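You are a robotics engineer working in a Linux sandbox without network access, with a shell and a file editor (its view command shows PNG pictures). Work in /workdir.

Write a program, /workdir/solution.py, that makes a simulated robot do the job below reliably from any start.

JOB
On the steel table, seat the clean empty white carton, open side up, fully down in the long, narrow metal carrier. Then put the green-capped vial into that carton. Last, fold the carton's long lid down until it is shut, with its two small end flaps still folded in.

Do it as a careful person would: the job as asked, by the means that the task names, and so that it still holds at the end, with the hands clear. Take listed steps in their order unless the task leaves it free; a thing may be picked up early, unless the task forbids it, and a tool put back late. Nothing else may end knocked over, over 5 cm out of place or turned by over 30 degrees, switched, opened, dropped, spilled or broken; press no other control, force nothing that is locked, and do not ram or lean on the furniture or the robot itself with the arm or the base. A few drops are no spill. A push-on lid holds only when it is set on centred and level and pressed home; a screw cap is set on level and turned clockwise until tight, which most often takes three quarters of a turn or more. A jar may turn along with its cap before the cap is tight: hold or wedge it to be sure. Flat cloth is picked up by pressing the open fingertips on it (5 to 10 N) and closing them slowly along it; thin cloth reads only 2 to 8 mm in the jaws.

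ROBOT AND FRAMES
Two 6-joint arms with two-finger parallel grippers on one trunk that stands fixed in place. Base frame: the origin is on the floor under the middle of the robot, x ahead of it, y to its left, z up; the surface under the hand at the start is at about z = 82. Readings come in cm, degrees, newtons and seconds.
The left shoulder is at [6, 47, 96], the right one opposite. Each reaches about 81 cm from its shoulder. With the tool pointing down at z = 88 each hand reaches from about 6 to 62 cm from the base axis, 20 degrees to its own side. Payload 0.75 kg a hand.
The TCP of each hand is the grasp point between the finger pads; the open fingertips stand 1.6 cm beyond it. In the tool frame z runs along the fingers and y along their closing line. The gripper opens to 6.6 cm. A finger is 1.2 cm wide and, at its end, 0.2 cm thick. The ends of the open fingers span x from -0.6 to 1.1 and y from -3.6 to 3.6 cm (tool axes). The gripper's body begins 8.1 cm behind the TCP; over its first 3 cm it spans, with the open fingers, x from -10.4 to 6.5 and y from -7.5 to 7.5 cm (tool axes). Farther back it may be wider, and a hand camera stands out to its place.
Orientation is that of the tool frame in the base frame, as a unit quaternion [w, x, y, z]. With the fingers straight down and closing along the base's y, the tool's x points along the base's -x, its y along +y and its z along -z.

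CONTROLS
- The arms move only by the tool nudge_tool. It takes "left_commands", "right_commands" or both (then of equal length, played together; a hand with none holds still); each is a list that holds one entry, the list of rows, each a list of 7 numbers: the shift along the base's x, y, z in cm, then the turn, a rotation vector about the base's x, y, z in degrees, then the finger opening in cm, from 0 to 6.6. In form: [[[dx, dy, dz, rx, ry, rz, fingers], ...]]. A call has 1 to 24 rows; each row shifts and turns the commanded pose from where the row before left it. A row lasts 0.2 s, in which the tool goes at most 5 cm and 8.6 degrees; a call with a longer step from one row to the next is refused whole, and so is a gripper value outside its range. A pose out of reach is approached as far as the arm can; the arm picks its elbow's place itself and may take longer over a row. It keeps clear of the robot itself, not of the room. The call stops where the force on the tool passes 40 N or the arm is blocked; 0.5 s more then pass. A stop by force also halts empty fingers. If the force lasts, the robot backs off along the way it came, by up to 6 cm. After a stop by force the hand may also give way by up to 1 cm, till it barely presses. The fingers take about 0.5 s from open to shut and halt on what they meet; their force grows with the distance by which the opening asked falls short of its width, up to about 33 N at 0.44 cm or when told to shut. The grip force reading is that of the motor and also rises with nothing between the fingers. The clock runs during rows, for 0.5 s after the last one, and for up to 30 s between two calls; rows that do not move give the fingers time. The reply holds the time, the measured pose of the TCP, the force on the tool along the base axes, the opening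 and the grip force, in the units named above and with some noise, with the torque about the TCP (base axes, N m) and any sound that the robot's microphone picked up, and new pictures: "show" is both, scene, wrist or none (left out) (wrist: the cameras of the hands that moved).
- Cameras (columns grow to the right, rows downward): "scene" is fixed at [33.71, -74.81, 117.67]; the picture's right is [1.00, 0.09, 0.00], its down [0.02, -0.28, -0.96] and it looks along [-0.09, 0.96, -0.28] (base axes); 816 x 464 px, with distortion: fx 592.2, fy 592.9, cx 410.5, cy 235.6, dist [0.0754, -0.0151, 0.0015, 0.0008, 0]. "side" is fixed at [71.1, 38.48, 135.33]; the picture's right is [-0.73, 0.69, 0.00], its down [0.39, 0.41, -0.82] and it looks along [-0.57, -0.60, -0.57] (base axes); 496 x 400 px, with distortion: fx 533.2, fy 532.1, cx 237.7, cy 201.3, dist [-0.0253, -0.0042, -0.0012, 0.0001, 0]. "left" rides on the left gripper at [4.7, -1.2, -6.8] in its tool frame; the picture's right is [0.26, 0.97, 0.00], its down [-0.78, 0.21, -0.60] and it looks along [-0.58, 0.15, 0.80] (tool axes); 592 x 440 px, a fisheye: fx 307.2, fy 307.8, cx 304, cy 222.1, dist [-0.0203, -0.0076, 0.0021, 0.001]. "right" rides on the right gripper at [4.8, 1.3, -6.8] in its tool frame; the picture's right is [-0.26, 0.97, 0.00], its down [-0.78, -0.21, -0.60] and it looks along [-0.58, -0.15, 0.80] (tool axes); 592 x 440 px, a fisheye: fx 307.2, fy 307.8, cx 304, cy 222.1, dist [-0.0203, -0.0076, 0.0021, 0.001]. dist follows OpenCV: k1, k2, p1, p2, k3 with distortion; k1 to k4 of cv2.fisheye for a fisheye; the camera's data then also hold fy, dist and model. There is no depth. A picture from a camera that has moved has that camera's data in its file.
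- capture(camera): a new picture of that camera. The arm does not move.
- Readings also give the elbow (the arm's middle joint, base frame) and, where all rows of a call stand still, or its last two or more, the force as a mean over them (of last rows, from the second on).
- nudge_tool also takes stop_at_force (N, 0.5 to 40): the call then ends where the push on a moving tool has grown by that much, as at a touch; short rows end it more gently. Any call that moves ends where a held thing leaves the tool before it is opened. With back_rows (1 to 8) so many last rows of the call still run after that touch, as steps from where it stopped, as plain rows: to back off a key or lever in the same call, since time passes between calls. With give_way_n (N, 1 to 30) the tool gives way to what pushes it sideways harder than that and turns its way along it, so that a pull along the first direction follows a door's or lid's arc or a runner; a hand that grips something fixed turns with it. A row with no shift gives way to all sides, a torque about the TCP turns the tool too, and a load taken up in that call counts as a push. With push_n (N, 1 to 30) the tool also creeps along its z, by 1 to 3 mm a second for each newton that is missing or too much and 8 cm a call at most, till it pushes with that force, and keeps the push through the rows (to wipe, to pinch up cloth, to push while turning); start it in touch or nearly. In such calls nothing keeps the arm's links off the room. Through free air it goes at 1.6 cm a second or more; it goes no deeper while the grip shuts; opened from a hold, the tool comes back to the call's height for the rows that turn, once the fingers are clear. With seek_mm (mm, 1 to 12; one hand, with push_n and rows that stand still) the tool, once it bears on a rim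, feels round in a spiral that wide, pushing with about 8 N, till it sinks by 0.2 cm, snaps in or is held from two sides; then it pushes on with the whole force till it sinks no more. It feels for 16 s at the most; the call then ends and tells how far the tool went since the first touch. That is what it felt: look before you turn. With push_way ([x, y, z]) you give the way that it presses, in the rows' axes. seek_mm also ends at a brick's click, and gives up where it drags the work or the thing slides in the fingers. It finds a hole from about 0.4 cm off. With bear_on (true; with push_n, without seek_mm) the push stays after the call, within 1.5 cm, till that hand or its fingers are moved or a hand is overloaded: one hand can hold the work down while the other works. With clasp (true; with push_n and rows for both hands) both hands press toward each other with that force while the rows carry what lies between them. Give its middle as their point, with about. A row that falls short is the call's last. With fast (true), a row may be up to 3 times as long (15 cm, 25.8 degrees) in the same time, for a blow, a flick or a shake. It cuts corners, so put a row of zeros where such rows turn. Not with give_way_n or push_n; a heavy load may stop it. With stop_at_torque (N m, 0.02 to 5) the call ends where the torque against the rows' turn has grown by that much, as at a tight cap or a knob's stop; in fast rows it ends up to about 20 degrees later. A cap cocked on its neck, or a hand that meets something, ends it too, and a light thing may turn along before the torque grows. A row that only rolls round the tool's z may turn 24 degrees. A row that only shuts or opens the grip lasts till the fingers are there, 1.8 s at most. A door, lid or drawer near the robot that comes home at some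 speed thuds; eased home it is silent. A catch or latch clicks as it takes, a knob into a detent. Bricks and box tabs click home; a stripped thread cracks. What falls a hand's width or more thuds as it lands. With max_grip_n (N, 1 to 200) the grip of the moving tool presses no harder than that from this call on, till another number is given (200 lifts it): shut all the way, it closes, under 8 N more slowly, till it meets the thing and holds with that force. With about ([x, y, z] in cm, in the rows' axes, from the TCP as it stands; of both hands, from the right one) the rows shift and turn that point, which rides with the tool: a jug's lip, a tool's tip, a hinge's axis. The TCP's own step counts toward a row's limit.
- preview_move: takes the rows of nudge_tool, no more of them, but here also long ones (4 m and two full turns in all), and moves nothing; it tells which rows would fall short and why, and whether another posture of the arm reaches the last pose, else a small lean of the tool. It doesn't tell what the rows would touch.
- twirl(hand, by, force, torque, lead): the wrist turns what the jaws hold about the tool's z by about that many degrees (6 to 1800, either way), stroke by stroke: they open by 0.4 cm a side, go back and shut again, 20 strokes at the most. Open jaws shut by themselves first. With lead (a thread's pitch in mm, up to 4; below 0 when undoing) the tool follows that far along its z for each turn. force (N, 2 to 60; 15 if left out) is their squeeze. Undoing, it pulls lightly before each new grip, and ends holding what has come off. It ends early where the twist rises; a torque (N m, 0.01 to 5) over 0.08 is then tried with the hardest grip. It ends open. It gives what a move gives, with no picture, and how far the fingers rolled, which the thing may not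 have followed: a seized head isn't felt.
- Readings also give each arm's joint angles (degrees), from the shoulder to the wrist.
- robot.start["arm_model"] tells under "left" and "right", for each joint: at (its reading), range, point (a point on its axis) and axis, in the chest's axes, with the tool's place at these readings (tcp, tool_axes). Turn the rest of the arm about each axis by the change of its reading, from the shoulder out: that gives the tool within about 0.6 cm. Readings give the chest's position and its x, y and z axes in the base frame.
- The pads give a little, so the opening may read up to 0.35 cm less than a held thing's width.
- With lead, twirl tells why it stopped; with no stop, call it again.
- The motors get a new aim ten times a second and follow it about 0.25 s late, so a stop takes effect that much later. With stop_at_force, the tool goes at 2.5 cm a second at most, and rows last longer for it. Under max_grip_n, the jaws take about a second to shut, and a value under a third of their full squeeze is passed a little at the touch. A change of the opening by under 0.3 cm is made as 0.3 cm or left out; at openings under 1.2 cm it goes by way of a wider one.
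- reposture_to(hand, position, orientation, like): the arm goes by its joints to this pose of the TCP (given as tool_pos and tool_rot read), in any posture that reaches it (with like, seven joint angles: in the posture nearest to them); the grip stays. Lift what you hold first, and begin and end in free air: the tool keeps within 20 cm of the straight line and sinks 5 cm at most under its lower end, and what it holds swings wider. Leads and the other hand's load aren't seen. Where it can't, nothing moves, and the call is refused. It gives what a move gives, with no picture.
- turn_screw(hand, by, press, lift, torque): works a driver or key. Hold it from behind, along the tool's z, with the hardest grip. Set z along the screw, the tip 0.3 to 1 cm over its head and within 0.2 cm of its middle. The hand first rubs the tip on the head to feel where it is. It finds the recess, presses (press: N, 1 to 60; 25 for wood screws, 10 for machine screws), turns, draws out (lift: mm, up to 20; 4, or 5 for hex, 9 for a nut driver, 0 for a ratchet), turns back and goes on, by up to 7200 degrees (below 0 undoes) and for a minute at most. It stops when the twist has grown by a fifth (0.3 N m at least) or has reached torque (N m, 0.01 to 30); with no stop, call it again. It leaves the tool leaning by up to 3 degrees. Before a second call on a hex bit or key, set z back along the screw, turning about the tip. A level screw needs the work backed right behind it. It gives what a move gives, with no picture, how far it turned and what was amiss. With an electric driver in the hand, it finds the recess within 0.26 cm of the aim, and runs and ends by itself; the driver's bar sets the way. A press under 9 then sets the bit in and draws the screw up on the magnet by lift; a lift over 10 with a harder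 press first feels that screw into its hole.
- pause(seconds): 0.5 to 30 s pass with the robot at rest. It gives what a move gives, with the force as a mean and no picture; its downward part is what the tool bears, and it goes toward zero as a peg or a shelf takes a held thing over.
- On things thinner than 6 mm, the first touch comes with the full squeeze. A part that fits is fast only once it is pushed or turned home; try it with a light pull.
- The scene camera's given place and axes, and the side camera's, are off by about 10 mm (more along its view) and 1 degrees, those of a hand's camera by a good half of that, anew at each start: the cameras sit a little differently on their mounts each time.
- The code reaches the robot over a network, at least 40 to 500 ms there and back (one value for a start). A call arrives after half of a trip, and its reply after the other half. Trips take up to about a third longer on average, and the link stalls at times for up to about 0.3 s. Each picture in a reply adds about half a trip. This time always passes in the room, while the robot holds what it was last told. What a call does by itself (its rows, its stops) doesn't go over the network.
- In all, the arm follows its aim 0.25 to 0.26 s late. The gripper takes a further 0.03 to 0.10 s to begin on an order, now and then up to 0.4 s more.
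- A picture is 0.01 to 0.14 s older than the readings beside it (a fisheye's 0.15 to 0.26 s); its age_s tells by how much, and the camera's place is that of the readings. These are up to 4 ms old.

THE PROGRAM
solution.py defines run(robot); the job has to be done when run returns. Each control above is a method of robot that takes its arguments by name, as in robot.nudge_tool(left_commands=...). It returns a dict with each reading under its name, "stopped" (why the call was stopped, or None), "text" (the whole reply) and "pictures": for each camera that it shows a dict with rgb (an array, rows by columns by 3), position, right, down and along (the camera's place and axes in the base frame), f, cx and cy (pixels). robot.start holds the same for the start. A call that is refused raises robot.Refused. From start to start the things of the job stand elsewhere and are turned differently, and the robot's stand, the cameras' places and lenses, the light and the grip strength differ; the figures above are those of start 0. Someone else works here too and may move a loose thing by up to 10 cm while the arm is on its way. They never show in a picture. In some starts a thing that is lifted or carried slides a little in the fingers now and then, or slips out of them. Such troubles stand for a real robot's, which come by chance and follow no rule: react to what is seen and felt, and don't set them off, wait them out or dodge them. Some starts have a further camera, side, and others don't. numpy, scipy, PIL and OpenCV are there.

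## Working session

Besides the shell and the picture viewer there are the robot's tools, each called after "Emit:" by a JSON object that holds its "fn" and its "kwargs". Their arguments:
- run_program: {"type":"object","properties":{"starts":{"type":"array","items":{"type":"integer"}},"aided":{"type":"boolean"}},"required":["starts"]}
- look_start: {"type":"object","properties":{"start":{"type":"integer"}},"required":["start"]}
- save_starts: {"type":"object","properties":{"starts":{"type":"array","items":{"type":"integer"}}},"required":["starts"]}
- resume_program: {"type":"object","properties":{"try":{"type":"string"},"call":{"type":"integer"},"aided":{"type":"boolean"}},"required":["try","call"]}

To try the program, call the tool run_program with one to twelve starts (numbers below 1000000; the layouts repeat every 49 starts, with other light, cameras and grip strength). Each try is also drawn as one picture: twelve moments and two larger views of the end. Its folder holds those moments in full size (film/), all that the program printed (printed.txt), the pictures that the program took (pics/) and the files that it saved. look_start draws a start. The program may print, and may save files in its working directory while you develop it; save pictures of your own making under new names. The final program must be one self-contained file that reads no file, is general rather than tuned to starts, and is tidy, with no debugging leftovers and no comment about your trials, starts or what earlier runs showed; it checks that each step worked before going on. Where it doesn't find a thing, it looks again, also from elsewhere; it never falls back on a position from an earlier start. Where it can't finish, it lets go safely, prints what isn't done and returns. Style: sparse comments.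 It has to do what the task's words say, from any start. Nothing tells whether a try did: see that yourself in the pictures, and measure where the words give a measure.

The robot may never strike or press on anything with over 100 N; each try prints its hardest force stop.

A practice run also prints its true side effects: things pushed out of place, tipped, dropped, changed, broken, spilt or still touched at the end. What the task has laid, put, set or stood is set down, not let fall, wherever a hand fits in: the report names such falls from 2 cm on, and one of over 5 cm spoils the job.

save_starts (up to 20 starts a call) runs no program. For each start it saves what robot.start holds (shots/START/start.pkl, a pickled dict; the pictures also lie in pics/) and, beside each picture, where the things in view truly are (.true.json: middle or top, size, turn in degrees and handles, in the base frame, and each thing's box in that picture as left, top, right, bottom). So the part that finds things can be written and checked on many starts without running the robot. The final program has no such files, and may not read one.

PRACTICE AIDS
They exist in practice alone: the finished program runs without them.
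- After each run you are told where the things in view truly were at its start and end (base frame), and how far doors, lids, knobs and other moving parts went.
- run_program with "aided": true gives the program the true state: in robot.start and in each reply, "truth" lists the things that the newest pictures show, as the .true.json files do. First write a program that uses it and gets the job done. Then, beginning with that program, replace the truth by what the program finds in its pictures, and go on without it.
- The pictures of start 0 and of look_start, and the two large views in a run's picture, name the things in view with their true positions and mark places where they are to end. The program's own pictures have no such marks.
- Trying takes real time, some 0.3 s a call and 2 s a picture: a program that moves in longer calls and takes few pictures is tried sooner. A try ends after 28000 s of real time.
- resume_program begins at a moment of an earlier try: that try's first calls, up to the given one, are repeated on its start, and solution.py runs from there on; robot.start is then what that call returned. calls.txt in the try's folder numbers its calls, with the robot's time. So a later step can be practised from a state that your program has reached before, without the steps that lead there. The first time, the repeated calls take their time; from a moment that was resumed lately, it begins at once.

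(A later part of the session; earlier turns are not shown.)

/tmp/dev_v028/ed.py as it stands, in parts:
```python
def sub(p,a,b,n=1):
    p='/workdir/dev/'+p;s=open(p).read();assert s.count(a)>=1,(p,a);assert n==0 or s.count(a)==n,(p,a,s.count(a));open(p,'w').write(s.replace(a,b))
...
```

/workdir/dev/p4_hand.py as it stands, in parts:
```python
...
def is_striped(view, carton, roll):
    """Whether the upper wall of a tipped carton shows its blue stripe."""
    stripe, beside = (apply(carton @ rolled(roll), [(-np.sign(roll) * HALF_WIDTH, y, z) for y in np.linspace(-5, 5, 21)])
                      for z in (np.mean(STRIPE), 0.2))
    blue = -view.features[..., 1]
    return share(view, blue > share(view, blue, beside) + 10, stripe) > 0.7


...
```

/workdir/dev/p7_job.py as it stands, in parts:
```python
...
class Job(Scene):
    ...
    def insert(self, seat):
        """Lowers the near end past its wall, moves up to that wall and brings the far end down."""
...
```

```bash
cd /workdir; cat dev/p5_plan.py; cat dev/build.py dev/footer.py dev/lg.sh
```

```text
from p4_hand import *


# ---------------------------------------------------------------- room to move

# Boxes in a thing's own frame: x from, x to, y from, y to, top.
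LID_BOXES = [(1.77 + 0.64 * r, 4.3, -5.9, 5.9, 4.2 + 0.77 * r) for r in np.linspace(0, LID_WIDTH, 14)]
CARTON_BOXES = np.array([(-1.9, -1.8, -5.9, 5.9, RIM), (-1.9, 1.9, -5.9, -MOUTH, RIM), (-1.9, 1.9, MOUTH, 5.9, RIM)] + LID_BOXES)
CARRIER_BOXES = np.array([(-2.4, 2.4, -10.2, 10.2, PLATE), (-2.4, 2.4, -6.5, -6.2, WALL_TOP),
                          (-2.4, 2.4, 6.2, 6.5, WALL_TOP), (-2.1, 2.1, -9.8, -6.5, 2.3), (-2.1, 2.1, 6.5, 9.8, 2.3)])
FILLED_BOXES = np.array([(-1.9, 1.9, -5.9, 5.9, 4.2), (-1.8, 1.8, -7.1, -5.8, 6.9), (-1.8, 1.8, 5.8, 7.1, 6.9)] + LID_BOXES)
VIAL_BOXES = np.array([(-0.8, 0.8, -0.8, 0.8, 3.8)])
CARTON_POINTS = np.array([(x, y, z) for x, z in [(-1.9, 0), (0, 0), (1.9, 0), (3, 5.3), (4.3, 6.9)]
                          for y in np.linspace(-5.9, 5.9, 9)])
VIAL_POINTS = np.array([(x, y, 0) for x in (-0.8, 0.8) for y in (-0.8, 0.8)])


def lack(points, obstacles, margin):
    """How far the points must rise to be clear of the (pose, boxes) obstacles."""
    worst = TABLE - points[:, 2].min()
    for T, boxes in obstacles:
        x, y, z = apply(inv(T), points).T[:, :, None]
        over = (x > boxes[:, 0] - margin) & (x < boxes[:, 1] + margin) & (y > boxes[:, 2] - margin) & (y < boxes[:, 3] + margin)
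        if over.any():
            worst = max(worst, (boxes[:, 4] - z)[over].max())
    return worst


# ---------------------------------------------------------------- grips and routes

PINCH, WIDE_PINCH, VIAL_OPEN, VIAL_FREE = 2.2, 4.2, 3.6, 2.2
CARRY, OVER_ALL = 6.0, 8.5
RELAY = 6.0
CENTRED, SEATED, WITHIN_SQUEEZE = 0.5, 1.0, 2.5

Grip = namedtuple("Grip", "cost T")
Leg = namedtuple("Leg", "cost hand grip source target")


def carton_grips():
    """Pinches on the wall opposite the lid, the hand leaning along the carton, as near the camera's end as the flap allows."""
    grips = []
    for side, tilt in product((1, -1), range(-20, 46, 5)):
        c, s = np.cos(np.radians(tilt)), np.sin(np.radians(tilt))
        back = min(1.6, 2.5 - 0.9 / c - 1.8 * s)
        T = tip_at(pointing(90 * side, tilt), [-HALF_WIDTH, -side * back, RIM - 1.8 * c])
        grips.append(Grip(((tilt - 5) / 18) ** 2, T))
    return grips


def lid_grips(lid):
    """Pinches on the open lid, to draw the carton out of a place where its wall can't be reached."""
    grips = []
    for side, tilt, back in product((1, -1), range(0, 46, 10), (1.5, 3.5)):
        point = HINGE + lid_way(lid) * (LID_WIDTH - 2 * np.cos(np.radians(tilt))) + [0, -side * back, 0]
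        grips.append(Grip(5 + back / 2 + (tilt / 18) ** 2, tip_at(ry(lid - 90) @ pointing(90 * side, tilt), point)))
    return grips


def pinched_poses(roll):
    """The (cost, pose) in which a pinch leaves the carton. One on its back is lifted by the rim and rolls part way up."""
    if roll <= 0:
        return [(0, rolled(roll))]
    rim = pose(p=[-HALF_WIDTH, 0, RIM])
    return [((55 - lean) / 5, rolled(roll) @ rim @ pose(ry(lean - roll)) @ pose(p=[-1.3, 0, -0.5]) @ inv(rim))
            for lean in (35, 42, 50)]


def by_lid(grip):
    return abs(grip[2, 1]) > 0.05


def vial_grips(lying):
    height, beyond = (VIAL_RADIUS + 0.1, 0.5) if lying else (3.0, 0.9)
    turns = [(tilt, pointing(0, tilt)) for tilt in (range(-20, 36, 5) if lying else range(0, 46, 5))]
    return [Grip((tilt / 22) ** 2, tip_at(R, height * UP + beyond * R[:, 2])) for tilt, R in turns]


def vial_places(carton, lying):
    if lying:
        return [(0, carton @ pose(rz(turn), 2.3 * UP)) for turn in (90, -90)]
    return [(0.3 * abs(y) + abs(x), carton @ pose(rz(turn), [x, y, 0.35]))
            for x, y in [(0, 0), (0.4, 0), (0, 1.5), (0, -1.5)] for turn in range(0, 360, 15)]


def best_place(hand, grip, places, gap, obstacles, margin=0.8, drop=0.0):
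    """The (cost, pose) of the easiest of the (cost, pose) places with this grip; a thing may be let go from up to drop higher."""
    best = np.inf, None
    for cost, T in places:
        G = T @ grip.T
        if cost < best[0]:
            cost += hand.strain(G, raised(G, CARRY))
        if cost < best[0]:
            short = max(0, lack(apply(G, tool_points(gap)), obstacles, margin))
            cost += 4 * short + 8 * max(0, short - drop)
            best = min(best, (cost, raised(T, min(short, drop))), key=first)
    return best


def best_leg(hands, grips, take, put):
    legs = [Leg(np.inf, None, None, None, None)]
    for hand, grip in product(hands, grips):
        bound = min(leg.cost for leg in legs) - grip.cost
        taking, source = take(hand, grip) if bound > 0 else (np.inf, None)
        if taking < bound:
            putting, target = put(hand, grip)
            legs.append(Leg(grip.cost + taking + putting, hand, grip.T, source, target))
    return min(legs, key=lambda leg: leg.cost)


def route(hands, grips, take, put, stops):
    """The first leg of the easiest way, direct or by a stop on the table; take, put and the stops rate a hand and grip."""
    grips = sorted(grips, key=lambda grip: grip.cost)
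    best = best_leg(hands, grips, take, put)
    cost, direct = best.cost, True
    if cost > RELAY:
        take, put = remembered(take), remembered(put)
        for stop in stops():
            rest = best_leg(hands, grips, put, stop).cost + RELAY
            leg = best_leg(hands, grips, take, stop) if rest < cost else None
            if leg and leg.cost + rest < cost:
                best, cost, direct = leg, leg.cost + rest, False
    if cost == np.inf:
        raise Trouble("it is out of reach")
    return best._replace(cost=cost), direct


def remembered(rate):
    known = {}

    def recall(hand, grip):
        key = hand.side, id(grip)
        if key not in known:
            known[key] = rate(hand, grip)
        return known[key]
    return recall


def lid_push(R, along, angle, off=0.0):
    """The pose in the carton's frame at which the shut fingers touch the back of the lid.
    They slide toward the hinge as it shuts, so that they bear down on the carton and don't shove it."""
    way, out = lid_way(angle), lid_way(angle + 90)
    radius = np.interp(angle, (30, 105), (2.0, 3.1))
    points = (tool_points(0.0)[:-len(BODY)] - TIP_MIDDLE) @ R.T
    depth = (-points @ out)[points @ way < LID_WIDTH - radius].max()
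    return tip_at(R, HINGE + [0, along, 0] + radius * way + (depth + off) * out)


def astride(R, along, lid, front, height, gap=OPEN):
    """The pose in the carton's frame with one fingertip at the given place before the carton and the other behind the lid.
    The wider the lid stands and the fingers are, the more the hand leans with the lid."""
    lean = np.interp(lid, (120, 130, 140, 150, 165), (0, 6, 13, 20, 28)) * max(0, gap - 4.7) / (OPEN - 4.7)
    return tip_at(ry(lean) @ R, [front, along, height + lean / 90] + ry(lean)[:, 0] * gap / 2)


def over_lid(R, along, lid):
    T = astride(R, along, lid, -1.5, 4.9)
    return backed(T, (3.6 if lid > 115 else 4.6) + OPEN * abs(T[2, 1]))


def plan_fold(hands, carton, lid, obstacles):
    """The easiest (cost, hand, turn in the carton's frame, place along the lid) for folding the lid."""
    best = np.inf, None, None, None
    for tilt, side, along, hand in product(range(0, 46, 5), (1, -1), (0, 1, 2, 3), hands):
        R, along = pointing(90 * side, tilt), -side * along
        wide = [carton @ T for T in (over_lid(R, along, lid), astride(R, along, lid, -1.5, 4.9), astride(R, along, lid, -2.4, 3))]
        cost = (tilt / 25) ** 2 + abs(along) / 3
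        if cost < best[0]:
            cost += hand.strain(*wide, *(carton @ tip_at(R, [x, along, 10]) for x in (0, 3.8)))
        if cost < best[0]:
            cost += 8 * max(0, lack(np.concatenate([apply(T, tool_points(OPEN)) for T in wide]), obstacles, 0.5))
            best = min(best, (cost, hand, R, along), key=first)
    return best
import sys,re,os
parts=['p1_geo','p2_arm','p3_vis','p4_hand','p5_plan','p6_scene','p7_job']
src=''
for i,p in enumerate(parts):
    s=open(f'/workdir/dev/{p}.py').read()
    s=re.sub(r'^from p\d_\w+ import \*\n','',s)
    src+=s
if 'final' in sys.argv:
    src=re.sub(r'^ *log\(.*\)\n','',src,flags=re.M)
else: src+='\nINJECT = %s\nRESUME = %r\n'%(os.environ.get('INJECT','[]'),sys.argv[1] if len(sys.argv)>1 else None)+open('/workdir/dev/footer.py').read()
open('/workdir/solution.py','w').write(src);compile(src,'solution.py','exec');print(len(src.splitlines()),'lines')


# ---- development only
import os, pickle, sys, time
np.set_printoptions(precision=2, suppress=True, linewidth=200)
TRUTH, RECORDS, STATE, TRACE, SEEN = {}, [], {}, [], []
_print, LOG = print, open("log.txt", "w")


def print(*a):
    _print(*a, file=LOG, flush=True)
    if not str(a[0]).lstrip().startswith("#"): _print(*a)



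def note(reply):
    for t in reply.get("truth", []) or []:
        c = t.get("centre")
        if c is not None:
            near = [o for o in SEEN if o["name"] == t["name"] and norm(np.subtract(o["last"], c)) < (1.2 if "vial" in t["name"] and "packed" in t["name"] else 4)]
            if not near: SEEN.append(dict(name=t["name"], first=c, last=c, a0=t.get("now", t.get("yaw", 0)), far=0, turn=0))
            else:
                o = near[0]; o["last"] = c; o["far"] = max(o["far"], norm(np.subtract(o["first"], c))); o["turn"] = max(o["turn"], abs(wrap(t.get("now", t.get("yaw", 0)) - o["a0"])))
        if t["name"] == "carton carrier" and "top" in t: TRUTH["K"] = on_table(*t["top"][:2], t["yaw"])
        if t["name"] == "empty carton" and "centre" in t:
            TRUTH["C"] = pose(rz(t["yaw"]), np.array(t["centre"]) - [0, 0, 2.05]); TRUTH["ct"] = t["tilt"]
        if t["name"] == "green-capped vial": TRUTH["V"] = np.array(t["centre"]); TRUTH["vt"] = t["tilt"]; TRUTH["vraw"] = t
        if t["name"] == "flip-off cap" and "V" in TRUTH and norm(t["centre"] - TRUTH["V"]) < 3: TRUTH["cap"] = np.array(t["centre"])
        if t["name"] == "carton lid" and "C" in TRUTH and norm(np.array(t["pivot"]) - apply(TRUTH["C"], HINGE)) < 2: TRUTH["lid"] = t["now"]


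def inject(name, f, k):
    job = STATE.get("job"); load = getattr(job, "load", None)
    if name == "nudge_tool" and load is not None and INJECT and INJECT[0][0] == "drop" and INJECT[0][1] == load.name:
        key = load.hand.side + "_commands"; rows = k[key][0]
        if any(any(r[:6]) for r in rows):
            STATE["count"] = STATE.get("count", 0) + 1
            if STATE["count"] >= INJECT[0][2]:
                j = max(1, int(len(rows) * INJECT[0][3])); w = load.hand.gap + 0.7
                extra = [r[:6] + [w] for r in rows[j:j + 3]]
                if len(INJECT[0]) > 4:
                    a = (load.hand.T[:3, :3] @ np.array(INJECT[0][4]) / 6).tolist(); b = [-x for x in a]
                    f(**{key: [rows[:j][-16:] + [[0, 0, 0, *a, 0]] * 6]})
                    f(**{key: [[[0] * 6 + [w]] * 3 + [[0, 0, 0, *b, w]] * 6]})
                    o = f(**{key: [[[0] * 7] * 3]}); o["stopped"] = "the held thing left the tool (injected)"
                    INJECT.pop(0); STATE["count"] = 0
                    return o
                o = f(**{key: [rows[:j][-20:] + extra + [[0] * 6 + [w]] * (3 - len(extra))]})
                o = f(**{key: [[[0] * 7] * 3]}); o["stopped"] = "the held thing left the tool (injected)"
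                INJECT.pop(0); STATE["count"] = 0
                return o
    return f(**k)


class Spy:
    def __init__(self, robot):
        self._r = robot; self.n = 0; note(robot.start)

    def __getattr__(self, name):
        f = getattr(self._r, name)
        if name in ("start", "Refused"): return f
        def call(**k):
            self.n += 1; t0 = time.time(); o = inject(name, f, k); note(o); STATE["wait"] = STATE.get("wait", 0) + time.time() - t0
            if o.get("stopped"): print("STOP %d" % self.n, o["stopped"], [(h.side, h.q.round(), h.T[:3, 3].round(1)) for h in STATE["job"].hands if not h.parked])
            if "sound" in o.get("text", "") or "heard" in o.get("text", ""): print("  #%d" % self.n, [l for l in o["text"].splitlines() if "sound" in l or "heard" in l])
            TRACE.append((self.n, name, {a: o.get(a) for a in o if a.startswith(("left_", "right_")) or a == "t"}, dict(TRUTH), [(h.side, h.skew, h.offset, h.trim.copy(), h.target) for h in getattr(STATE["job"], "hands", [])]))
            STATE["t"] = o.get("t", STATE.get("t")); return o
        return call


def log(tag, **k):
    line = "#%d %s" % (STATE["spy"].n, tag); rec = dict(tag=tag, truth=dict(TRUTH), n=STATE["spy"].n)
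    for key, v in k.items():
        if key == "view": rec["view"] = {a: b for a, b in v.__dict__.items() if a in ("rgb", "T", "f", "centre", "k", "fisheye")}
        elif key == "hand": rec["hand"] = dict(side=v.side, T=v.T, mount=v.mount, gap=v.gap); line += " gap %.2f" % v.gap
        elif key == "shape": rec["shape"] = "K" if v is CARRIER else "C"; line += " " + rec["shape"]
        elif key == "leg": line += " %s c%.1f t%d" % (v.hand.side, v.cost, round(np.degrees(np.arccos(-v.grip[2, 2]))))
        else:
            rec[key] = v
            if key == "T": line += " %s y%d t%.1f" % (v[:3, 3].round(1), yaw_of(v), tilt_of(v))
            elif np.ndim(v) < 2: line += " %s=%s" % (key, np.round(v, 2) if v is not None and not isinstance(v, (str, bool, np.bool_)) else v)
    if "view" in k:
        for h in STATE["job"].hands:
            if apart(h.T @ h.mount, k["view"].T)[0] < 0.5: rec["hand"] = dict(side=h.side, T=h.T, mount=h.mount, gap=h.gap)
    if "C" in TRUTH and "K" in TRUTH:
        rel = inv(TRUTH["K"]) @ TRUTH["C"]
        line += " || C%s y%d t%d" % (TRUTH["C"][:3, 3].round(1), yaw_of(TRUTH["C"]), TRUTH["ct"])
        if norm(rel[:2, 3]) < 3: line += " rel%s %d" % (rel[:3, 3].round(2), wrap(yaw_of(rel), 180))
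        line += " K%s" % TRUTH["K"][:2, 3].round(1)
        if "V" in TRUTH: line += " V%s t%d" % (TRUTH["V"].round(1), TRUTH["vt"])
        line += " lid%s" % TRUTH.get("lid")
    print(line); RECORDS.append(rec)


_run, _init = run, Job.__init__
def _spied(self, robot):
    STATE["job"] = self
    if not RESUME: return _init(self, robot)
    d, hs, t = pickle.load(open(RESUME, "rb")); TRUTH.update(t); self.roll = 0; self.__dict__.update(d); self.robot = robot; self.hands = []; self.first_views = self.start_views = None
    for x in hs:
        h = Hand.__new__(Hand); h.__dict__.update(x); h.robot = robot; h.chain = Chain.__new__(Chain); h.chain.__dict__.update(x["chain"]); self.hands.append(h)
    Job.get_ready = lambda self: None
Job.__init__ = _spied


def _saving(f):
    def g(self, *a, **k):
        d = {n: v for n, v in self.__dict__.items() if n not in ("robot", "hands", "first_views", "start_views")}
        hs = [{n: (v.__dict__ if n == "chain" else v) for n, v in h.__dict__.items() if n != "robot"} for h in self.hands]
        pickle.dump((d, hs, TRUTH), open("state_%d.pkl" % STATE["spy"].n, "wb")); print("#%d STEP %s" % (STATE["spy"].n, f.__name__))
        return f(self, *a, **k)
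    return g
for _n in ("survey", "seat_carton", "load_vial", "fold_lid"): setattr(Job, _n, _saving(getattr(Job, _n)))


def _moving(f, tag):
    def g(self, *a, **k):
        while INJECT and INJECT[0][0] == "move" and INJECT[0][1] == tag and (len(INJECT[0]) < 5 or eval(INJECT[0][4])):
            _, _, name, by = INJECT.pop(0)[:4]; T = getattr(self, name); D = pose(p=[by[0], by[1], 0]) @ T @ pose(rz(by[2])) @ inv(T)
            if self.in_carrier() and name != "vial": self.carton, self.carrier = D @ self.carton, D @ self.carrier
            else: setattr(self, name, D @ T)
            if tag == "carrier_left": a = ([(s, D @ M) for s, M in a[0]],)
            print("INJECTED", tag, name, by)
        return f(self, *a, **k)
    return g
for _n in ("locate", "sight", "pinch", "grasp_vial", "locate_vial", "carrier_left", "refine", "squeeze"): setattr(Job, _n, _moving(getattr(Job, _n), _n))


def run(robot):
    STATE["spy"] = Spy(robot); t = time.time()
    try: _run(STATE["spy"])
    finally:
        if "C" in TRUTH and "K" in TRUTH: print("final rel", (inv(TRUTH["K"]) @ TRUTH["C"])[:3, 3], "lid", TRUTH.get("lid"), "vial tilt", TRUTH.get("vt"))
        print("# touched", [(o["name"], o["first"], round(float(o["far"]), 1), round(float(o["turn"]))) for o in SEEN if (o["far"] > 0.15 or o["turn"] > 1.5) and o["name"] not in ("empty carton", "green-capped vial", "flip-off cap")])
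        pickle.dump(RECORDS, open("records.pkl", "wb")); pickle.dump(TRACE, open("trace.pkl", "wb"))
#!/bin/bash
# lg.sh run [from] [to]
sed -e 's/ \+/ /g; s/\[ /[/g; s/ \]/]/g' /workdir/runs/$1/log.txt | grep -v lids | sed -n "${2:-1},${3:-200}p" | python3 -c "
import sys,re
last=None
for l in sys.stdin:
    a,_,b=l.rstrip().partition(' || ')
    parts=re.split(r' (?=K\[|V\[|lid)',b) if b else []
    new=[p for p in parts if last is None or p not in last]
    if b: last=parts
    print(a+(' || '+' '.join(new) if new else ''))
"
```

```bash
cd /workdir; cat dev/p6_scene.py
```

```text
from p5_plan import *


# ---------------------------------------------------------------- finding things

CARTON, CARRIER = carton_shape(LID_OPEN), carrier_shape()
TILES = [on_table(x, y) for x in range(23, 64, 10) for y in range(-25, 26, 10)]


def grounded(view, T):
    """The pose turned about the camera till it stands on the table."""
    eye = view.T[:3, 3]
    ray = T[:3, 3] - eye
    return on_table(*(eye[:2] + unit(ray[:2]) * np.sqrt(max(1, ray @ ray - (eye[2] - TABLE) ** 2))), yaw_of(T))


def alike(A, B):
    return norm(A[:2, 3] - B[:2, 3]) < 4.5 and abs(wrap(yaw_of(A) - yaw_of(B), 180)) < 15


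def round_about(T):
    return [on_table(T[0, 3] + x, T[1, 3] + y) for x in (-9, 0, 9) for y in (-9, 0, 9)]


def held_pose(view, shape, carton):
    """The (score, pose) of the carton in a pinch, in which it can slide and pitch only in the plane of its wall."""
    view.T = inv(carton) @ view.T

    def refine(T):
        return fit([(view, shape)], T, [4, 0.7, 0.7], [0.06, 0.4, 0.4], (10, 7, 4, 3))
    score, T = refine(np.eye(4))
    if score < 0.7:
        pivot = pose(p=3 * UP)
        turns = [pivot @ pose(rx(a)) @ inv(pivot) for a in np.arange(-20, 21, 2)]
        poses = np.array([shifted(U, [0, y, z]) for U in turns
                          for y in np.arange(-1.5, 1.51, 0.1) for z in np.arange(-1.2, 1.21, 0.12)])
        best = [refine(poses[i]) for i in np.argsort(-rate(view, shape.coarse, poses))[:30:6]]
        score, T = max((score + 0.05, T), *best, key=first)
    view.T = carton @ view.T
    return score, carton @ T


def find_lid(view, carton, lid, others):
    """The (score, pose, lid angle) that suits the picture best; the known angle stands unless another is clearly better."""
    angles = range(0 if is_covered(view, carton) else 35, 166, 5)
    fits = {a: fit([(view, carton_shape(a))], carton, [1] * 3, [0.2] * 3, (4, 3, 2), others) for a in angles}
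    log("lids", scores=np.array([s for s, _ in fits.values()]))
    rated = {a: score - 0.03 * (a != lid) - 0.05 * (0 < lid and abs(a - lid) > 20) for a, (score, _) in fits.items()}
    lid = max(rated, key=rated.get)
    return rated[lid], fits[lid][1], lid


def find_seated(view, carrier, seat, lid):
    """The (carrier's pose, carton's pose in it, lid angle) if the carton stands flat on the carrier's plate."""
    shape = carton_shape(lid)
    _, K = recognise(view, CARRIER.joined(shape, seat), [carrier])
    C = K @ seat
    (score, K), turned = (match(view, CARRIER, T, 0.5, (0,), [(shape, C)], 0.5, 0.1) for T in (K, K @ HALF_TURN))
    _, K = max((score + 0.03, K), turned, key=first)
    _, C = match(view, shape, C, 1.5, (-3, 0, 3), [(CARRIER, K)], 0.5, 0.1)
    found = [find_lid(view, C, lid, [(CARRIER, K)])]
    if abs(found[0][2] - lid) > 20:
        found.append(find_lid(view, C @ HALF_TURN, lid, [(CARRIER, K)]))
    _, C, lid = max(found, key=first)
    shape, seat = carton_shape(lid), flattened(inv(K) @ C, PLATE)
    _, K = fit([(view, CARRIER.joined(shape, seat))], K, [2] * 3, [0.5] * 3, (3, 2))
    under, _ = fit([(view, CARRIER)], K, [0.5] * 3, [0.2, 0.2, 0.1], (3, 2), [(shape, K @ seat)])
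    over, C = fit([(view, shape)], K @ seat, [3] * 3, [1] * 3, (4, 3, 2), [(CARRIER, K)])
    far, turn = apart(C, K @ seat)
    log("seated", view=view, T=K, seat=seat, rel=np.r_[seat[:2, 3], wrap(yaw_of(seat), 180)], s=np.r_[under, over, far, turn], lid=lid)
    if under > 0.5 and over > 0.52 and far < 0.8 and turn < 5 and abs(seat[1, 3]) < 0.8 and is_white(view, C):
        return K, seat, lid


class Scene:
    """What is known of the things on the table, and the looks that tell it."""

    def __init__(self, robot):
        self.robot = robot
        self.hands = [Hand(robot, side) for side in ("left", "right")]
        self.carton = self.carrier = self.vial = None
        self.lid, self.roll, self.lying = LID_OPEN, 0, False
        self.filled, self.setbacks = [], 0
        pictures = robot.start["pictures"]
        self.fixed = [name for name in ("scene", "side") if name in pictures]
        self.first_views = [View(pictures[name]) for name in self.fixed] + [h.view(pictures[h.side]) for h in self.hands]

    def get_ready(self):
        for hand in self.hands:
            hand.park()
            if hand.mount_score < 0.85:
                shots = [(self.robot.start["pictures"][hand.side], self.robot.start[hand.side + "_opening"])]
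                hand.mount, hand.mount_score = find_mount(hand.nominal, shots + [(hand.picture(), hand.gap)])
        for name in ("carrier", "carton"):
            setattr(self, name, next(iter(self.sightings(self.first_views, name, TILES)), None))
        self.vial = next(iter(self.caps(self.first_views)), None)

    def shape(self, name):
        return CARRIER if name == "carrier" else carton_shape(self.lid, self.roll)

    def beside(self, name):
        other = "carton" if name == "carrier" else "carrier"
        return [] if getattr(self, other) is None else [(self.shape(other), getattr(self, other))]

    def use(self, hand):
        for other in self.hands:
            if other is not hand:
                other.park()
        return hand

    def fixed_views(self):
        return [View(self.robot.capture(camera=name)["pictures"][name]) for name in self.fixed]

    def overviews(self):
        """Sets of pictures of the table, each from somewhere else."""
        self.use(None)
        yield self.fixed_views()
        for x, y in [(28, 12), (28, -12), (40, 16), (40, -12), (16, 2)]:
            hand = self.use(self.hands[int(y < 0)])
            hand.travel(pose(pointing(hand.heading(np.array([x, y])) / 3, 10), [x, y, TABLE + 22]))
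            yield [hand.look()]

    def look_at(self, points, along=None, margin=2.5):
        """Takes a picture of the points with the hand that gets there best, from another side after each setback."""
        best, aside = (np.inf, None, None), (0, 25, -25)[self.setbacks % 3]
        for hand, tilt in product(self.hands, (0, 10, 20, 30, 45)):
            for heading in hand.heading(points.mean(0)) + np.arange(-90, 91, 15):
                G = vantage(pointing(heading, tilt), points, margin, 12)
                askew = 0 if along is None else np.sin(np.radians(heading - along - aside)) ** 2
                cost = hand.strain(G) + (tilt / 20) ** 2 + 2 * askew + 0.7 * hand.parked
                best = min(best, (cost, hand, G), key=first)
        _, hand, G = best
        if hand is None:
            return None, None
        self.use(hand).travel(G)
        return hand, hand.look()

    def tipped(self):
        """The (lid angle, roll) of a carton that has fallen over, which only a setback can have brought about."""
        return [(lid, roll) for roll, lid in TIPPED.items() if self.setbacks]

    def sightings(self, views, name, tiles):
        shapes = [CARRIER] if name == "carrier" else [carton_shape(*state) for state in [(self.lid, 0)] + self.tipped()[:1]]
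        found = []
        for view, shape in product(views, shapes):
            for score, T in scan(view, shape, tiles, 5.5):
                if name == "carton" and score > 0.55 and is_filled(view, T):
                    if not self.setbacks:
                        self.note_filled(grounded(view, T))
                elif score > 0.5:
                    found.append((score, grounded(view, T)))
        found = [(score, T) for score, T in found if not any(alike(T, F) for F in self.filled)]
        pooled = [(sum((s - 0.45) ** 2 for s, U in found if alike(T, U)) + score / 100, T) for score, T in found]
        kept = []
        for _, T in sorted(pooled, key=first, reverse=True):
            if not any(alike(T, U) for U in kept):
                kept.append(T)
        return kept

    def note_filled(self, T, close=False):
        if close:
            self.filled = [F for F in self.filled if not alike(F, T)]
        if not any(alike(F, T) for F in self.filled):
            self.filled.append(T)

    def check_filled(self, view):
        for F in self.filled:
            if view.shows(apply(F, CARTON.points)).mean() > 0.7:
                score, T = match(view, CARTON, F, 3.5, range(-9, 10, 3), tilt_sd=1.5, height_sd=0.4)
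                if score > 0.55 and is_filled(view, T):
                    self.note_filled(flattened(T), close=True)

    def in_carrier(self):
        """Whether the carton is in or on the carrier, seated or not."""
        if self.carton is None or self.carrier is None:
            return False
        x, y, _ = np.abs(apply(inv(self.carrier) @ self.carton, CARTON_POINTS[:27])).T
        return bool(((x < 1.8) & (y < 9.5)).any())

    def seat_error(self):
        """How far the carton is off the carrier's middle line; infinite unless it is flat down between the walls."""
        if self.roll or not self.in_carrier():
            return np.inf
        T = inv(self.carrier) @ self.carton
        x, y, z = T[:3, 3]
        flat = abs(y) < 0.8 and abs(z - PLATE) < 0.5 and tilt_of(T) < 5
        return abs(x) + 0.05 * abs(wrap(yaw_of(T), 180)) if flat else np.inf

    def find_carrier(self, view):
        """The carrier's pose if it is near where it is thought to be, either way round."""
        others = self.beside("carrier")
        score, T = recognise(view, CARRIER, [self.carrier], others)
        score, T = max((score + 0.02, T), match(view, CARRIER, T @ HALF_TURN, 1.5, (-2, 0, 2), others), key=first)
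        log("recognise", view=view, shape=CARRIER, T=T, score=score, guess=self.carrier)
        if score > 0.55 and view.shows(apply(T, CARRIER.points)).mean() > 0.55:
            return T

    def find_carton(self, view, guesses):
        """The empty carton's pose if it is near one of the guesses, either way round; notes how it lies and its lid stands."""
        others, upright, found = self.beside("carton"), [], []
        for lid in (self.lid, 145, 110):
            if all(score < 0.75 for score, _, _ in upright):
                _, T = recognise(view, carton_shape(lid), guesses, others)
                _, turned = match(view, carton_shape(lid), T @ HALF_TURN, 1.5, (-2, 0, 2), others)
                upright += [find_lid(view, U, self.lid, others) for U in (T, turned)]
        for lid, roll in self.tipped():
            score, T = recognise(view, carton_shape(lid, roll), [guesses[0], guesses[0] @ HALF_TURN], others)
            log("tipped", view=view, T=T, score=score, roll=roll, striped=is_striped(view, T, roll))
            if is_striped(view, T, roll):
                found.append((score, T, lid, roll))
        score, T, lid = max(upright, key=first)
        log("recognise", view=view, shape=CARTON, T=T, score=score, guess=guesses[0], lid=lid)
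        if is_filled(view, T):
            if score > 0.56 and not found:
                self.note_filled(grounded(view, T), close=True)
        elif is_white(view, T, lid) and (lid >= 95 or self.lid < 95):
            found.append((score, T, lid, 0))
        for score, T, lid, roll in sorted(found, key=first, reverse=True):
            if score > 0.56 and view.shows(apply(T, carton_shape(lid, roll).points)).mean() > 0.55:
                self.lid, self.roll = lid, roll
                return T

    def study(self, hand, view, name):
        """Finds the thing anew in a view of all of it, and trues the hand's readings on what stands flat on the table."""
        if not self.in_carrier():
            T = self.find_carrier(view) if name == "carrier" else self.find_carton(view, [self.carton])
            if T is not None:
                setattr(self, name, hand.level(view, T, TABLE))
                self.check_filled(view)
            return T is not None
        seat = inv(self.carrier) @ self.carton
        seated = find_seated(view, self.carrier, flattened(seat, PLATE), self.lid)
        if seated:
            (T, seat, self.lid), self.roll = seated, 0
        else:
            T = self.find_carrier(view)
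            if T is None:
                return False
            if T[:3, 0] @ self.carrier[:3, 0] < 0:
                seat = HALF_TURN @ seat
        self.carrier = hand.level(view, T, TABLE)
        self.carton = self.carrier @ seat
        self.check_filled(view)
        if seated or name == "carrier":
            return True
        perched = [flattened(self.carton) @ pose(rx(a), [0, 0, PLATE + abs(a) / 10]) for a in (-16, -8, 0, 8, 16)]
        T = self.find_carton(view, [self.carton] + perched)
        if T is not None:
            self.carton = T
        return T is not None

    def outline(self, name):
        """The points that a view of the thing has to hold."""
        names = ("carrier", "carton") if self.in_carrier() else (name,)
        return np.concatenate([apply(getattr(self, n), self.shape(n).points) for n in names])

    def locate(self, name):
        """Looks closely at the likeliest places of the carton or the carrier till one bears out."""
        last = getattr(self, name)
        elsewhere = (T for views in self.overviews() for T in self.sightings(views, name, TILES)[:2])
        for guess in chain([] if last is None else [last], elsewhere):
            for _ in range(2):
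                setattr(self, name, guess)
                hand, view = self.look_at(self.outline(name), yaw_of(guess) + 90)
                if hand is None:
                    break
                if self.study(hand, view, name):
                    return
                if name == "carton":
                    self.lid, self.roll = LID_OPEN, 0
                guess = next(iter(self.sightings([view], name, round_about(guess))), None)
                if guess is None:
                    break
        setattr(self, name, None)
        raise Trouble("the %s isn't found" % name)

    def sight(self, hand, R, name):
        """Looks at a thing with the hand turned as it will be for the work, which cancels the arm's errors."""
        places = [(abs(lean) / 6 + abs(aside) / 1.5, shifted(vantage(R @ ry(lean), self.outline(name), 1.0), aside * R[:, 1]))
                  for lean, aside in product(range(-30, 31, 5), range(-6, 7, 2)) if (R @ ry(lean))[2, 2] < -0.55]
        _, place = min(places, key=lambda pair: pair[0] + max(1, hand.strain(pair[1])))
        log("sight", cost=_, strain=hand.strain(place))
        hand.opening = OPEN
        self.use(hand).travel(place)
        view, carton, roll = hand.look(), self.carton, self.roll
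        if not self.study(hand, view, name) or self.roll != roll or apart(self.carton, carton)[1] > 30:
            raise Trouble("the %s is no longer where it was" % name)
        return view

    def refine(self, view, name, half=0.9, least=0.45):
        """Takes the thing's pose from a close view of a part of it."""
        score, T = match(view, self.shape(name), getattr(self, name), half, (-2, 0, 2), self.beside(name), 0.7, 0.25)
        log("refine", view=view, shape=self.shape(name), T=T, score=score, guess=getattr(self, name))
        if score < least:
            raise Trouble("the %s is no longer where it was" % name)
        setattr(self, name, T)

    def carrier_marks(self):
        """Where each of the fixed cameras shows the carrier."""
        return [recognise(view, CARRIER, [self.carrier]) for view in self.fixed_views()]

    def carrier_left(self, marks):
        """Whether no fixed camera shows the carrier at its mark, and one shows it elsewhere."""
        left = False
        for view, (score, mark) in zip(self.fixed_views(), marks):
            here, _ = fit([(view, CARRIER)], mark, [0.3] * 3, [0.2] * 3, (2,))
            log("mark", view=view, T=mark, score=score, here=here)
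            if here > max(0.45, 0.75 * score):
                return False
            left |= any(there > max(0.55, here + 0.1) and norm(T[:2, 3] - mark[:2, 3]) > 1
                        for there, T in scan(view, CARRIER, round_about(mark), 5.5))
        return left

    def caps(self, views):
        found = []
        for view in views:
            eye = view.T[:3, 3]
            for cap, height in product(green_caps(view), (CAP_HEIGHT, VIAL_RADIUS)):
                far = (TABLE + height - eye[2]) / cap.ray[2]
                odd = abs(np.log(norm(cap.point - eye) / abs(far)))
                x, y, _ = eye + far * cap.ray
                if far > 0 and odd < 0.35 and 12 < x < 70 and abs(y) < 42:
                    found.append((-odd - 0.1 * (height < 1) - far / 500, on_table(x, y)))
        return [T for _, T in distinct(found, 3)]

    def see_vial(self, hand, view, within):
        """Takes the vial's pose from the nearest cap. A lying vial's frame has x along it."""
        def off(cap):
            return norm(cap.point[:2] - self.vial[:2, 3])
        cap = min((cap for cap in green_caps(view) if -1.5 < cap.point[2] - TABLE < 6.5), key=off, default=None)
        log("vial", view=view, cap=cap and cap.point)
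        if cap is None or off(cap) > within:
            return False
        middle, yaw = cap.point, yaw_of(self.vial)
        self.lying = lies(cap)
        if self.lying:
            way = body_way(view, cap)
            middle, yaw = middle + 1.65 * way, yaw + wrap(angle_about(UP, self.vial[:3, 0], way), 180)
            log("lying", middle=middle, yaw=yaw)
        self.vial = on_table(*middle[:2], yaw)
        if within < 5:
            hand.offset = hand.offset + UP * (TABLE + (VIAL_RADIUS if self.lying else CAP_HEIGHT) - cap.point[2])
        return True

    def locate_vial(self):
        last = self.vial
        elsewhere = (T for views in self.overviews() for T in self.caps(views))
        for guess in chain([] if last is None else [last], elsewhere):
            self.vial = guess
            hand, view = self.look_at(apply(guess, VIAL_POINTS), margin=4)
            if hand and self.see_vial(hand, view, 14):
                return view
        self.vial = last
        raise Trouble("the vial isn't found")

    def obstacles(self, *names):
        boxes = {"carton": CARTON_BOXES, "carrier": CARRIER_BOXES, "vial": VIAL_BOXES}
        known = [(getattr(self, name), boxes[name]) for name in names]
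        return [(F, FILLED_BOXES) for F in self.filled] + [(T, b) for T, b in known if T is not None]

    def free_spots(self, points, yaws, obstacles):
        """Places on the table among the known things."""
        near = min(T[0, 3] for T in (self.carton, self.carrier, self.vial) if T is not None)
        for x, y, yaw in product(np.arange(near, near + 17, 3), range(-9, 16, 3), yaws):
            T = on_table(x, y, yaw)
            P = apply(T, points)
            if P[:, 0].min() > near - 2.5 and lack(P, obstacles, 2.0) <= 0:
                yield T
```

```bash
cd /workdir; cat dev/p7_job.py
```

```text
from p6_scene import *


# ---------------------------------------------------------------- the job

@dataclass
class Load:
    """A held thing; grip is the hand's pose in its frame."""
    name: str
    hand: Hand
    grip: np.ndarray
    source: np.ndarray

    @property
    def T(self):
        return self.hand.T @ inv(self.grip)

    @property
    def points(self):
        return CARTON_POINTS if self.name == "carton" else VIAL_POINTS


class Job(Scene):
    def __init__(self, robot):
        super().__init__(robot)
        self.load, self.squeezes = None, 0
        self.sure = self.loaded = self.put_in = False

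    def survey(self):
        for hand in self.hands:
            hand.skew, hand.offset = np.eye(3), np.zeros(3)
        try:
            self.locate("carrier")
        except Trouble:
            self.locate("carton")
            self.carrier = flattened(self.carton)
            self.locate("carrier")
        self.locate("carton")
        self.sure = True

    # -- holding things

    def around(self, name):
        return self.obstacles(*{"carton", "carrier", "vial"} - {name})

    def check_hold(self):
        """Looks at the held thing and notes how it lies in the hand by now; returns the view."""
        load, hand = self.load, self.load.hand
        view, held = hand.look(), hand.gap > 1.0
        if load.name == "carton" and by_lid(load.grip):
            sagged = {a: load.T @ pose(ry(-a), HINGE - ry(-a) @ HINGE) for a in (0, 5, 10, 15, 20)}
            log("sag", s=np.array([held_pose(view, carton_shape(self.lid + a), T)[0] for a, T in sagged.items()]))
            held = any(held_pose(view, carton_shape(self.lid + a), T)[0] > 0.5 for a, T in sagged.items())
        elif load.name == "carton":
            score, T = held_pose(view, self.shape("carton"), load.T)
            far, turn = apart(T, load.T)
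            log("held", view=view, hand=hand, grip=load.grip, score=score, slip=np.r_[(inv(load.T) @ T)[1:3, 3], turn])
            held = score > 0.6 or hand.gap > 0.015
            if held and score < 0.45:
                raise Trouble("the carton hangs askew")
            if held and (far > 0.3 or turn > 3):
                load.grip = inv(T) @ hand.T
        log("holding", view=view, hand=hand, grip=load.grip)
        setattr(self, load.name, load.T if held else flattened(load.T))
        if not held:
            self.load = None
            raise Trouble("the %s isn't in the hand" % load.name)
        return view

    def carry(self, target):
        """Lifts the held thing clear of all on the way and takes it level to over the target."""
        load, hand = self.load, self.load.hand
        points = apply(inv(load.grip), load.points)
        outline = np.concatenate([points, tool_points(0.0)])
        height = TABLE + (CARRY if self.sure else OVER_ALL)
        ends = [raised(T, height - apply(T, points)[:, 2].min()) for T in (hand.T, target @ load.grip)]
        more = max(0, 0.7 + max(lack(apply(T, outline), self.around(load.name), 1.2) for T in hand.level_path(*ends)))
        path = hand.level_path(*(raised(T, more) for T in ends))
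        if hand.adrift:
            hand.move(path[0])
            hand.sync()
        hand.move(*path, step=1.5)

    def release(self, opening):
        hand, self.load = self.load.hand, None
        hand.jaws(opening)
        hand.move(backed(hand.T, 3), step=0.7)
        hand.withdraw()
        hand.opening = OPEN

    def set_down(self, target):
        load, hand = self.load, self.load.hand
        self.carry(target)
        self.check_hold()
        hand.move(raised(target @ load.grip, 1.5))
        hand.settle(raised(target @ load.grip, 1.5), 0.2, 2)
        hand.move(raised(target @ load.grip, -0.1 if by_lid(load.grip) else -0.3), step=0.4)
        setattr(self, load.name, target)
        self.release(hand.gap + 1.6)

    def put_back(self):
        """Sets the held thing down on the free place nearest to where it came from."""
        load = self.load
        with suppress(Trouble):
            self.check_hold()
        if self.load is None:
            return
        if load.name == "carton":
            self.carrier = next(iter(self.sightings(self.fixed_views(), "carrier", TILES)), self.carrier)
        around, source = self.around(load.name), flattened(load.source)
        spots = list(self.free_spots(load.points, yaw_of(source) + np.arange(-60, 61, 30), around))
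        if lack(apply(source, load.points), around, 0.5) <= 0:
            spots.append(source)
        places = [(sum(apart(T, source)) / 10, T) for T in spots]
        _, place = best_place(load.hand, Grip(0, load.grip), places, PINCH, around)
        if place is None:
            raise Trouble("there is no free place")
        self.set_down(place)

    def let_go(self):
        """Leaves both hands empty and clear of everything."""
        self.sure, self.setbacks = False, self.setbacks + 1
        if self.load:
            with suppress(Trouble):
                self.put_back()
        if self.load:
            load, hand = self.load, self.load.hand
            with suppress(Trouble):
                hand.glide(raised(hand.T, TABLE - apply(load.T, load.points)[:, 2].min()), step=0.4, stop_at_force=10)
            setattr(self, load.name, flattened(load.T))
            with suppress(Trouble):
                self.release(hand.gap + 1.6)
        for hand in self.hands:
            if not hand.parked:
                with suppress(Trouble):
                    hand.withdraw()
                hand.opening = OPEN

    # -- the carton

    def check_open(self):
        if self.lid < 95:
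            self.lid = LID_OPEN
            raise Trouble("the carton's lid seems to be in the way")

    def plan_carton(self):
        around, later = self.around("carton"), self.obstacles("carrier")
        seats = []
        for end in (0, 180):
            T = self.carrier @ pose(rz(end), PLATE * UP)
            places, obstacles = vial_places(T, False)[:24], later + [(T, CARTON_BOXES)]
            filling = min(grip.cost + best_place(self.hands[1], grip, places, VIAL_FREE, obstacles, 0.3, 1.5)[0]
                          for grip in vial_grips(False)[::3])
            seats.append((min(plan_fold(self.hands, T, self.lid, later)[0], 30) + min(filling, 10), T))
        easiest = min(cost for cost, _ in seats)

        def at(places):
            return lambda hand, grip: best_place(hand, grip, places, PINCH, around)

        def seat(hand, grip):
            return at([] if by_lid(grip.T) else [(cost - easiest, T) for cost, T in seats])(hand, grip)
        grips = carton_grips() * (self.roll >= 0) + lid_grips(self.lid) * (self.roll <= 0)
        return route(self.hands, grips, at([(cost, self.carton @ T) for cost, T in pinched_poses(self.roll)]), seat,
                     lambda: (at([(0, T)]) for T in self.free_spots(CARTON_POINTS, range(0, 360, 20), around)))

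    def pinch(self, hand, grip, lie):
        """Takes the carton, which the fingers bring into the pose lie, and lifts it."""
        self.sight(hand, (self.carton @ lie @ grip)[:3, :3], "carton")
        hand.opening = WIDE_PINCH if self.roll > 0 else PINCH
        over = backed(self.carton @ lie @ grip, 3.2)
        hand.move(raised(over, 3), over)
        self.refine(hand.look(), "carton")
        G = self.carton @ lie @ grip
        hand.move(backed(G, 2.4), G, step=0.6)
        if not hand.settle(G, 0.15, 2):
            raise Trouble("the fingers didn't get onto the carton")
        hand.jaws(0, max_grip_n=200)
        off = apply(inv(G), hand.T[:3, 3]) * [1, 0, 1]
        self.load, self.roll = Load("carton", hand, shifted(grip, grip[:3, :3] @ off), self.carton), 0
        hand.move(backed(hand.T, 3))
        self.check_hold()

    def insert(self, seat):
        """Lowers the near end past its wall, moves up to that wall and brings the far end down."""
        hand, near = self.load.hand, np.sign(self.load.grip[1, 0])

        def at(shift, height, pitch):
            return seat @ pose(rx(-near * pitch), [0, near * shift, height]) @ self.load.grip
        hand.move(at(-0.6, 5, 7))
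        self.check_hold()
        hand.settle(at(-0.6, 5, 7), 0.15, 2)
        hand.move(at(-0.6, 3.2, 7), at(0.45, 3.2, 7), at(0.35, 2, 0), at(0.2, 0.7, 0), step=0.4)
        hand.settle(at(0.15, 0.7, 0), 0.1, 2)
        hand.move(at(0.15, -0.35, 0), step=0.3)
        log("inserted", hand=hand, err=(inv(seat) @ self.load.T)[:3, 3])
        self.check_hold()
        if (inv(seat) @ self.load.T)[2, 3] > 1.0 or tilt_of(self.load.T) > 8:
            raise Trouble("the carton caught on the carrier")

    def unseated(self):
        return self.seat_error() > (WITHIN_SQUEEZE if self.loaded else SEATED)

    def seat_carton(self):
        if self.in_carrier():
            self.locate("carton")
            if not self.unseated():
                return
        self.check_open()
        leg, direct = self.plan_carton()
        log("leg", leg=leg, direct=direct)
        hand, lie = self.use(leg.hand), inv(self.carton) @ leg.source
        if not direct:
            self.pinch(hand, leg.grip, lie)
            self.set_down(leg.target)
            return self.locate("carton")
        R = (leg.target @ leg.grip)[:3, :3]
        self.sight(hand, R, "carrier")
        end = pose(rz(180 * (self.carrier[:3, 0] @ leg.target[:3, 0] < 0)), PLATE * UP)
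        marks = self.carrier_marks()
        if not self.in_carrier():
            over = raised(self.carrier @ end @ leg.grip, 4.5)
            over = raised(over, max(0, 1.2 + lack(apply(over, tool_points(OPEN)), self.around("carrier"), 1.5)))
            hand.move(raised(over, 1.5), over)
            self.refine(hand.look(), "carrier", 1.5)
        carrier, trued = self.carrier, (hand.skew, hand.offset)
        self.pinch(hand, leg.grip, lie)
        self.carrier, (hand.skew, hand.offset) = carrier, trued
        self.carry(carrier @ end)
        if self.carrier_left(marks):
            raise Trouble("the carrier was moved")
        self.insert(carrier @ end)
        self.carton = self.carrier @ end
        self.release(1.6)
        self.sight(hand, R, "carton")

    # -- the vial

    def plan_vial(self):
        around, places = self.around("vial"), vial_places(self.carton, self.lying)

        def at(T):
            turns = [(0, T @ pose(rz(turn))) for turn in range(0, 360, 180 if self.lying else 15)]
            return lambda hand, grip: best_place(hand, grip, turns, VIAL_OPEN, around)
        return route(self.hands, vial_grips(self.lying), at(self.vial),
                     lambda hand, grip: best_place(hand, grip, places, VIAL_FREE, around, 0.3, 1.5),
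                     lambda: (at(T) for T in self.free_spots(VIAL_POINTS, range(0, 180, 30 if self.lying else 180), around)))

    def grasp_vial(self, hand, grip):
        hand.opening, lying = VIAL_OPEN, self.lying
        for height in (5.5, 3.2):
            G = self.vial @ grip
            back = shifted(G, height * (UP - G[:3, 2]) / 2)
            if height > 4:
                hand.travel(raised(back, TABLE + CLEAR + TIP - back[2, 3]))
            hand.move(back)
            if not self.see_vial(hand, hand.look(), 4) or self.lying != lying:
                raise Trouble("the vial is no longer where it was")
        G = self.vial @ grip
        hand.move(shifted(G, -2.2 * G[:3, 2]), G, step=0.6)
        hand.settle(G, 0.15, 2)
        hand.jaws(0, max_grip_n=12)
        hand.send([], 2)
        if not 1.1 < hand.gap < 1.9:
            hand.jaws(VIAL_OPEN)
            raise Trouble("the vial was missed")
        self.load = Load("vial", hand, grip, self.vial)
        hand.move(raised(hand.T, 3))

    def vial_is_in(self):
        """Looks for the vial, and tells whether it is in the carton."""
        try:
            view = self.locate_vial()
        except Trouble:
            if self.put_in:
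                print("The vial was let go inside the carton and isn't to be seen anywhere else.")
                return True
            raise
        if lack(apply(self.vial, VIAL_POINTS), self.obstacles("carton"), 1.5) <= 0:
            return False
        self.refine(view, "carton", 3.0)
        return holds_vial(view, self.carton)

    def load_vial(self):
        self.loaded = self.vial_is_in()
        if self.loaded:
            return
        self.check_open()
        leg, direct = self.plan_vial()
        log("leg", leg=leg, direct=direct)
        hand, self.vial, self.put_in = self.use(leg.hand), leg.source, False
        if not direct:
            self.grasp_vial(hand, leg.grip)
            return self.set_down(leg.target)
        place = inv(self.carton) @ leg.target
        self.sight(hand, (leg.target @ leg.grip)[:3, :3], "carton")
        if self.unseated():
            return
        trued = hand.skew, hand.offset
        self.grasp_vial(hand, leg.grip)
        hand.skew, hand.offset = trued
        self.carry(self.carton @ place)
        self.refine(self.check_hold(), "carton", 1.2)
        G = self.carton @ place @ leg.grip
        over = raised(G, 4.75 - place[2, 3])
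        hand.move(over)
        hand.settle(over, 0.1, 3)
        hand.move(G, step=0.5)
        log("lowered", hand=hand, err=(inv(self.carton @ place) @ self.load.T)[:3, 3])
        if apart(hand.T, G)[0] > 1.0:
            raise Trouble("the vial caught on the carton")
        self.vial, self.put_in = flattened(self.load.T), hand.gap > 1.0
        self.release(VIAL_FREE)
        view = self.sight(hand, G[:3, :3], "carton")
        self.loaded = holds_vial(view, self.carton)

    # -- the lid

    def squeeze(self, hand, R, along, middle):
        """Stands the lid up between the fingers, so that nothing shoves the carton, and centres the carton."""
        def at(front, height, gap=OPEN):
            return self.carton @ astride(R, along, self.lid, front, height, gap)
        hand.move(at(-1.5, 4.9), at(-2.0, 4.9), step=0.7)
        self.refine(hand.look(), "carton")
        hand.move(at(-2.4, 4.9), step=0.4)
        hand.settle(at(-2.4, 4.9), 0.15, 2)
        hand.move(at(-2.4, 3), step=0.5)
        log("astride", err=(inv(self.carton) @ hand.T)[:3, 3] - (inv(self.carton) @ at(-2.4, 3))[:3, 3])
        if hand.T[2, 3] > at(-2.4, 3.8)[2, 3]:
            raise Trouble("a finger landed on the carton")
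        for gap in (6.1, 5.6, 5.15, 4.7):
            hand.opening = gap
            hand.move(at(-2.35 + middle * (6.1 - gap) / 1.4, 3, gap), step=0.25)
        hand.settle(at(-2.35 + middle, 3, 4.7), 0.08, 3)
        hand.jaws(4.1)
        log("squeezed", middle=middle, at=apply(inv(self.carton) @ hand.T, TIP_MIDDLE))
        hand.jaws(5.2)
        self.carton = self.carton @ pose(p=[middle, 0, 0])
        hand.move(self.carton @ tip_at(R, [0.3, along, 10]))

    def push_lid(self, hand, R, along):
        def at(angle, off=0.0):
            return self.carton @ lid_push(R, along, angle, off)
        angle = min(105, self.lid + 15)
        start = at(angle, 0.7)
        hand.move(raised(start, max(1.8, hand.T[2, 3] - start[2, 3])))
        hand.jaws(0)
        hand.move(start)
        hand.move(*map(at, range(angle, 14, -10)), step=0.4)
        hand.move(at(10), at(0), at(0, -0.4), step=0.1)
        self.lid = 0
        hand.move(raised(hand.T, 3))

    def fold_lid(self):
        _, hand, R, along = plan_fold(self.hands, self.carton, self.lid, self.obstacles("carrier"))
        if hand is None:
            raise Trouble("the lid is out of reach")
        self.sight(hand, self.carton[:3, :3] @ R, "carton")
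        error, middle = self.seat_error(), (inv(self.carton) @ self.carrier)[0, 3]
        if self.unseated():
            return
        hand.move(self.carton @ over_lid(R, along, self.lid))
        self.refine(hand.look(), "carton")
        if self.lid > 100 or error > CENTRED:
            self.squeeze(hand, R, along, middle)
            self.squeezes += 1
        if self.lid > 0:
            self.push_lid(hand, R, along)
        hand.withdraw()
        self.sight(hand, self.carton[:3, :3] @ R, "carton")
        log("shut", lid=self.lid, error=self.seat_error())

    # -- the order of things

    def undone(self):
        """The steps that are left, each with what it is for."""
        steps = [(not self.sure, self.survey, "finding the carton and the carrier"),
                 (self.unseated(), self.seat_carton, "seating the carton in the carrier"),
                 (not self.loaded, self.load_vial, "putting the vial into the carton"),
                 (self.lid > 0, self.fold_lid, "shutting the lid"),
                 (self.seat_error() > (CENTRED if self.squeezes < 2 else SEATED), self.fold_lid, "centring the carton")]
        return [(step, purpose) for left, step, purpose in steps if left]


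def run(robot):
    job = Job(robot)
    with suppress(Trouble):
        job.get_ready()
    for _ in range(20):
        if not job.undone():
            break
        step, purpose = job.undone()[0]
        try:
            step()
        except (Trouble, robot.Refused) as trouble:
            print("Trouble in %s: %s." % (purpose, trouble))
            job.let_go()
    for hand in job.hands:
        with suppress(Trouble):
            hand.park()
    left = [purpose for _, purpose in job.undone()]
    print("Not done: %s." % ", ".join(left) if left else "The carton is seated, holds the vial and is shut.")
```

```bash
cd /workdir; python - <<'E'
import sys; sys.path.insert(0,'dev')
from ed import *
sub('dev/p6_scene.py','            if is_striped(view, T, roll):\n','            if roll == self.roll or is_striped(view, T, roll):\n')
E
cat dev/ed.py; python dev/build.py /workdir/runs/028_start36/state_45.pkl
```

```text
def sub(p,a,b,n=1):
    p='/workdir/dev/'+p;s=open(p).read();assert s.count(a)>=1,(p,a);assert n==0 or s.count(a)==n,(p,a,s.count(a));open(p,'w').write(s.replace(a,b))
def cut(p,a,b,new):
    p='/workdir/dev/'+p;s=open(p).read();assert s.count(a)==1,(p,a,s.count(a));i=s.index(a);j=s.index(b,i+1);open(p,'w').write(s[:i]+new+s[j:])
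1959 linesTraceback (most recent call last):
  File "<stdin>", line 3, in <module>
  File "/workdir/dev/ed.py", line 2, in sub
    p='/workdir/dev/'+p;s=open(p).read();assert s.count(a)>=1,(p,a);assert n==0 or s.count(a)==n,(p,a,s.count(a));open(p,'w').write(s.replace(a,b))
                          ~~~~^^^
FileNotFoundError: [Errno 2] No such file or directory: '/workdir/dev/dev/p6_scene.py'
```

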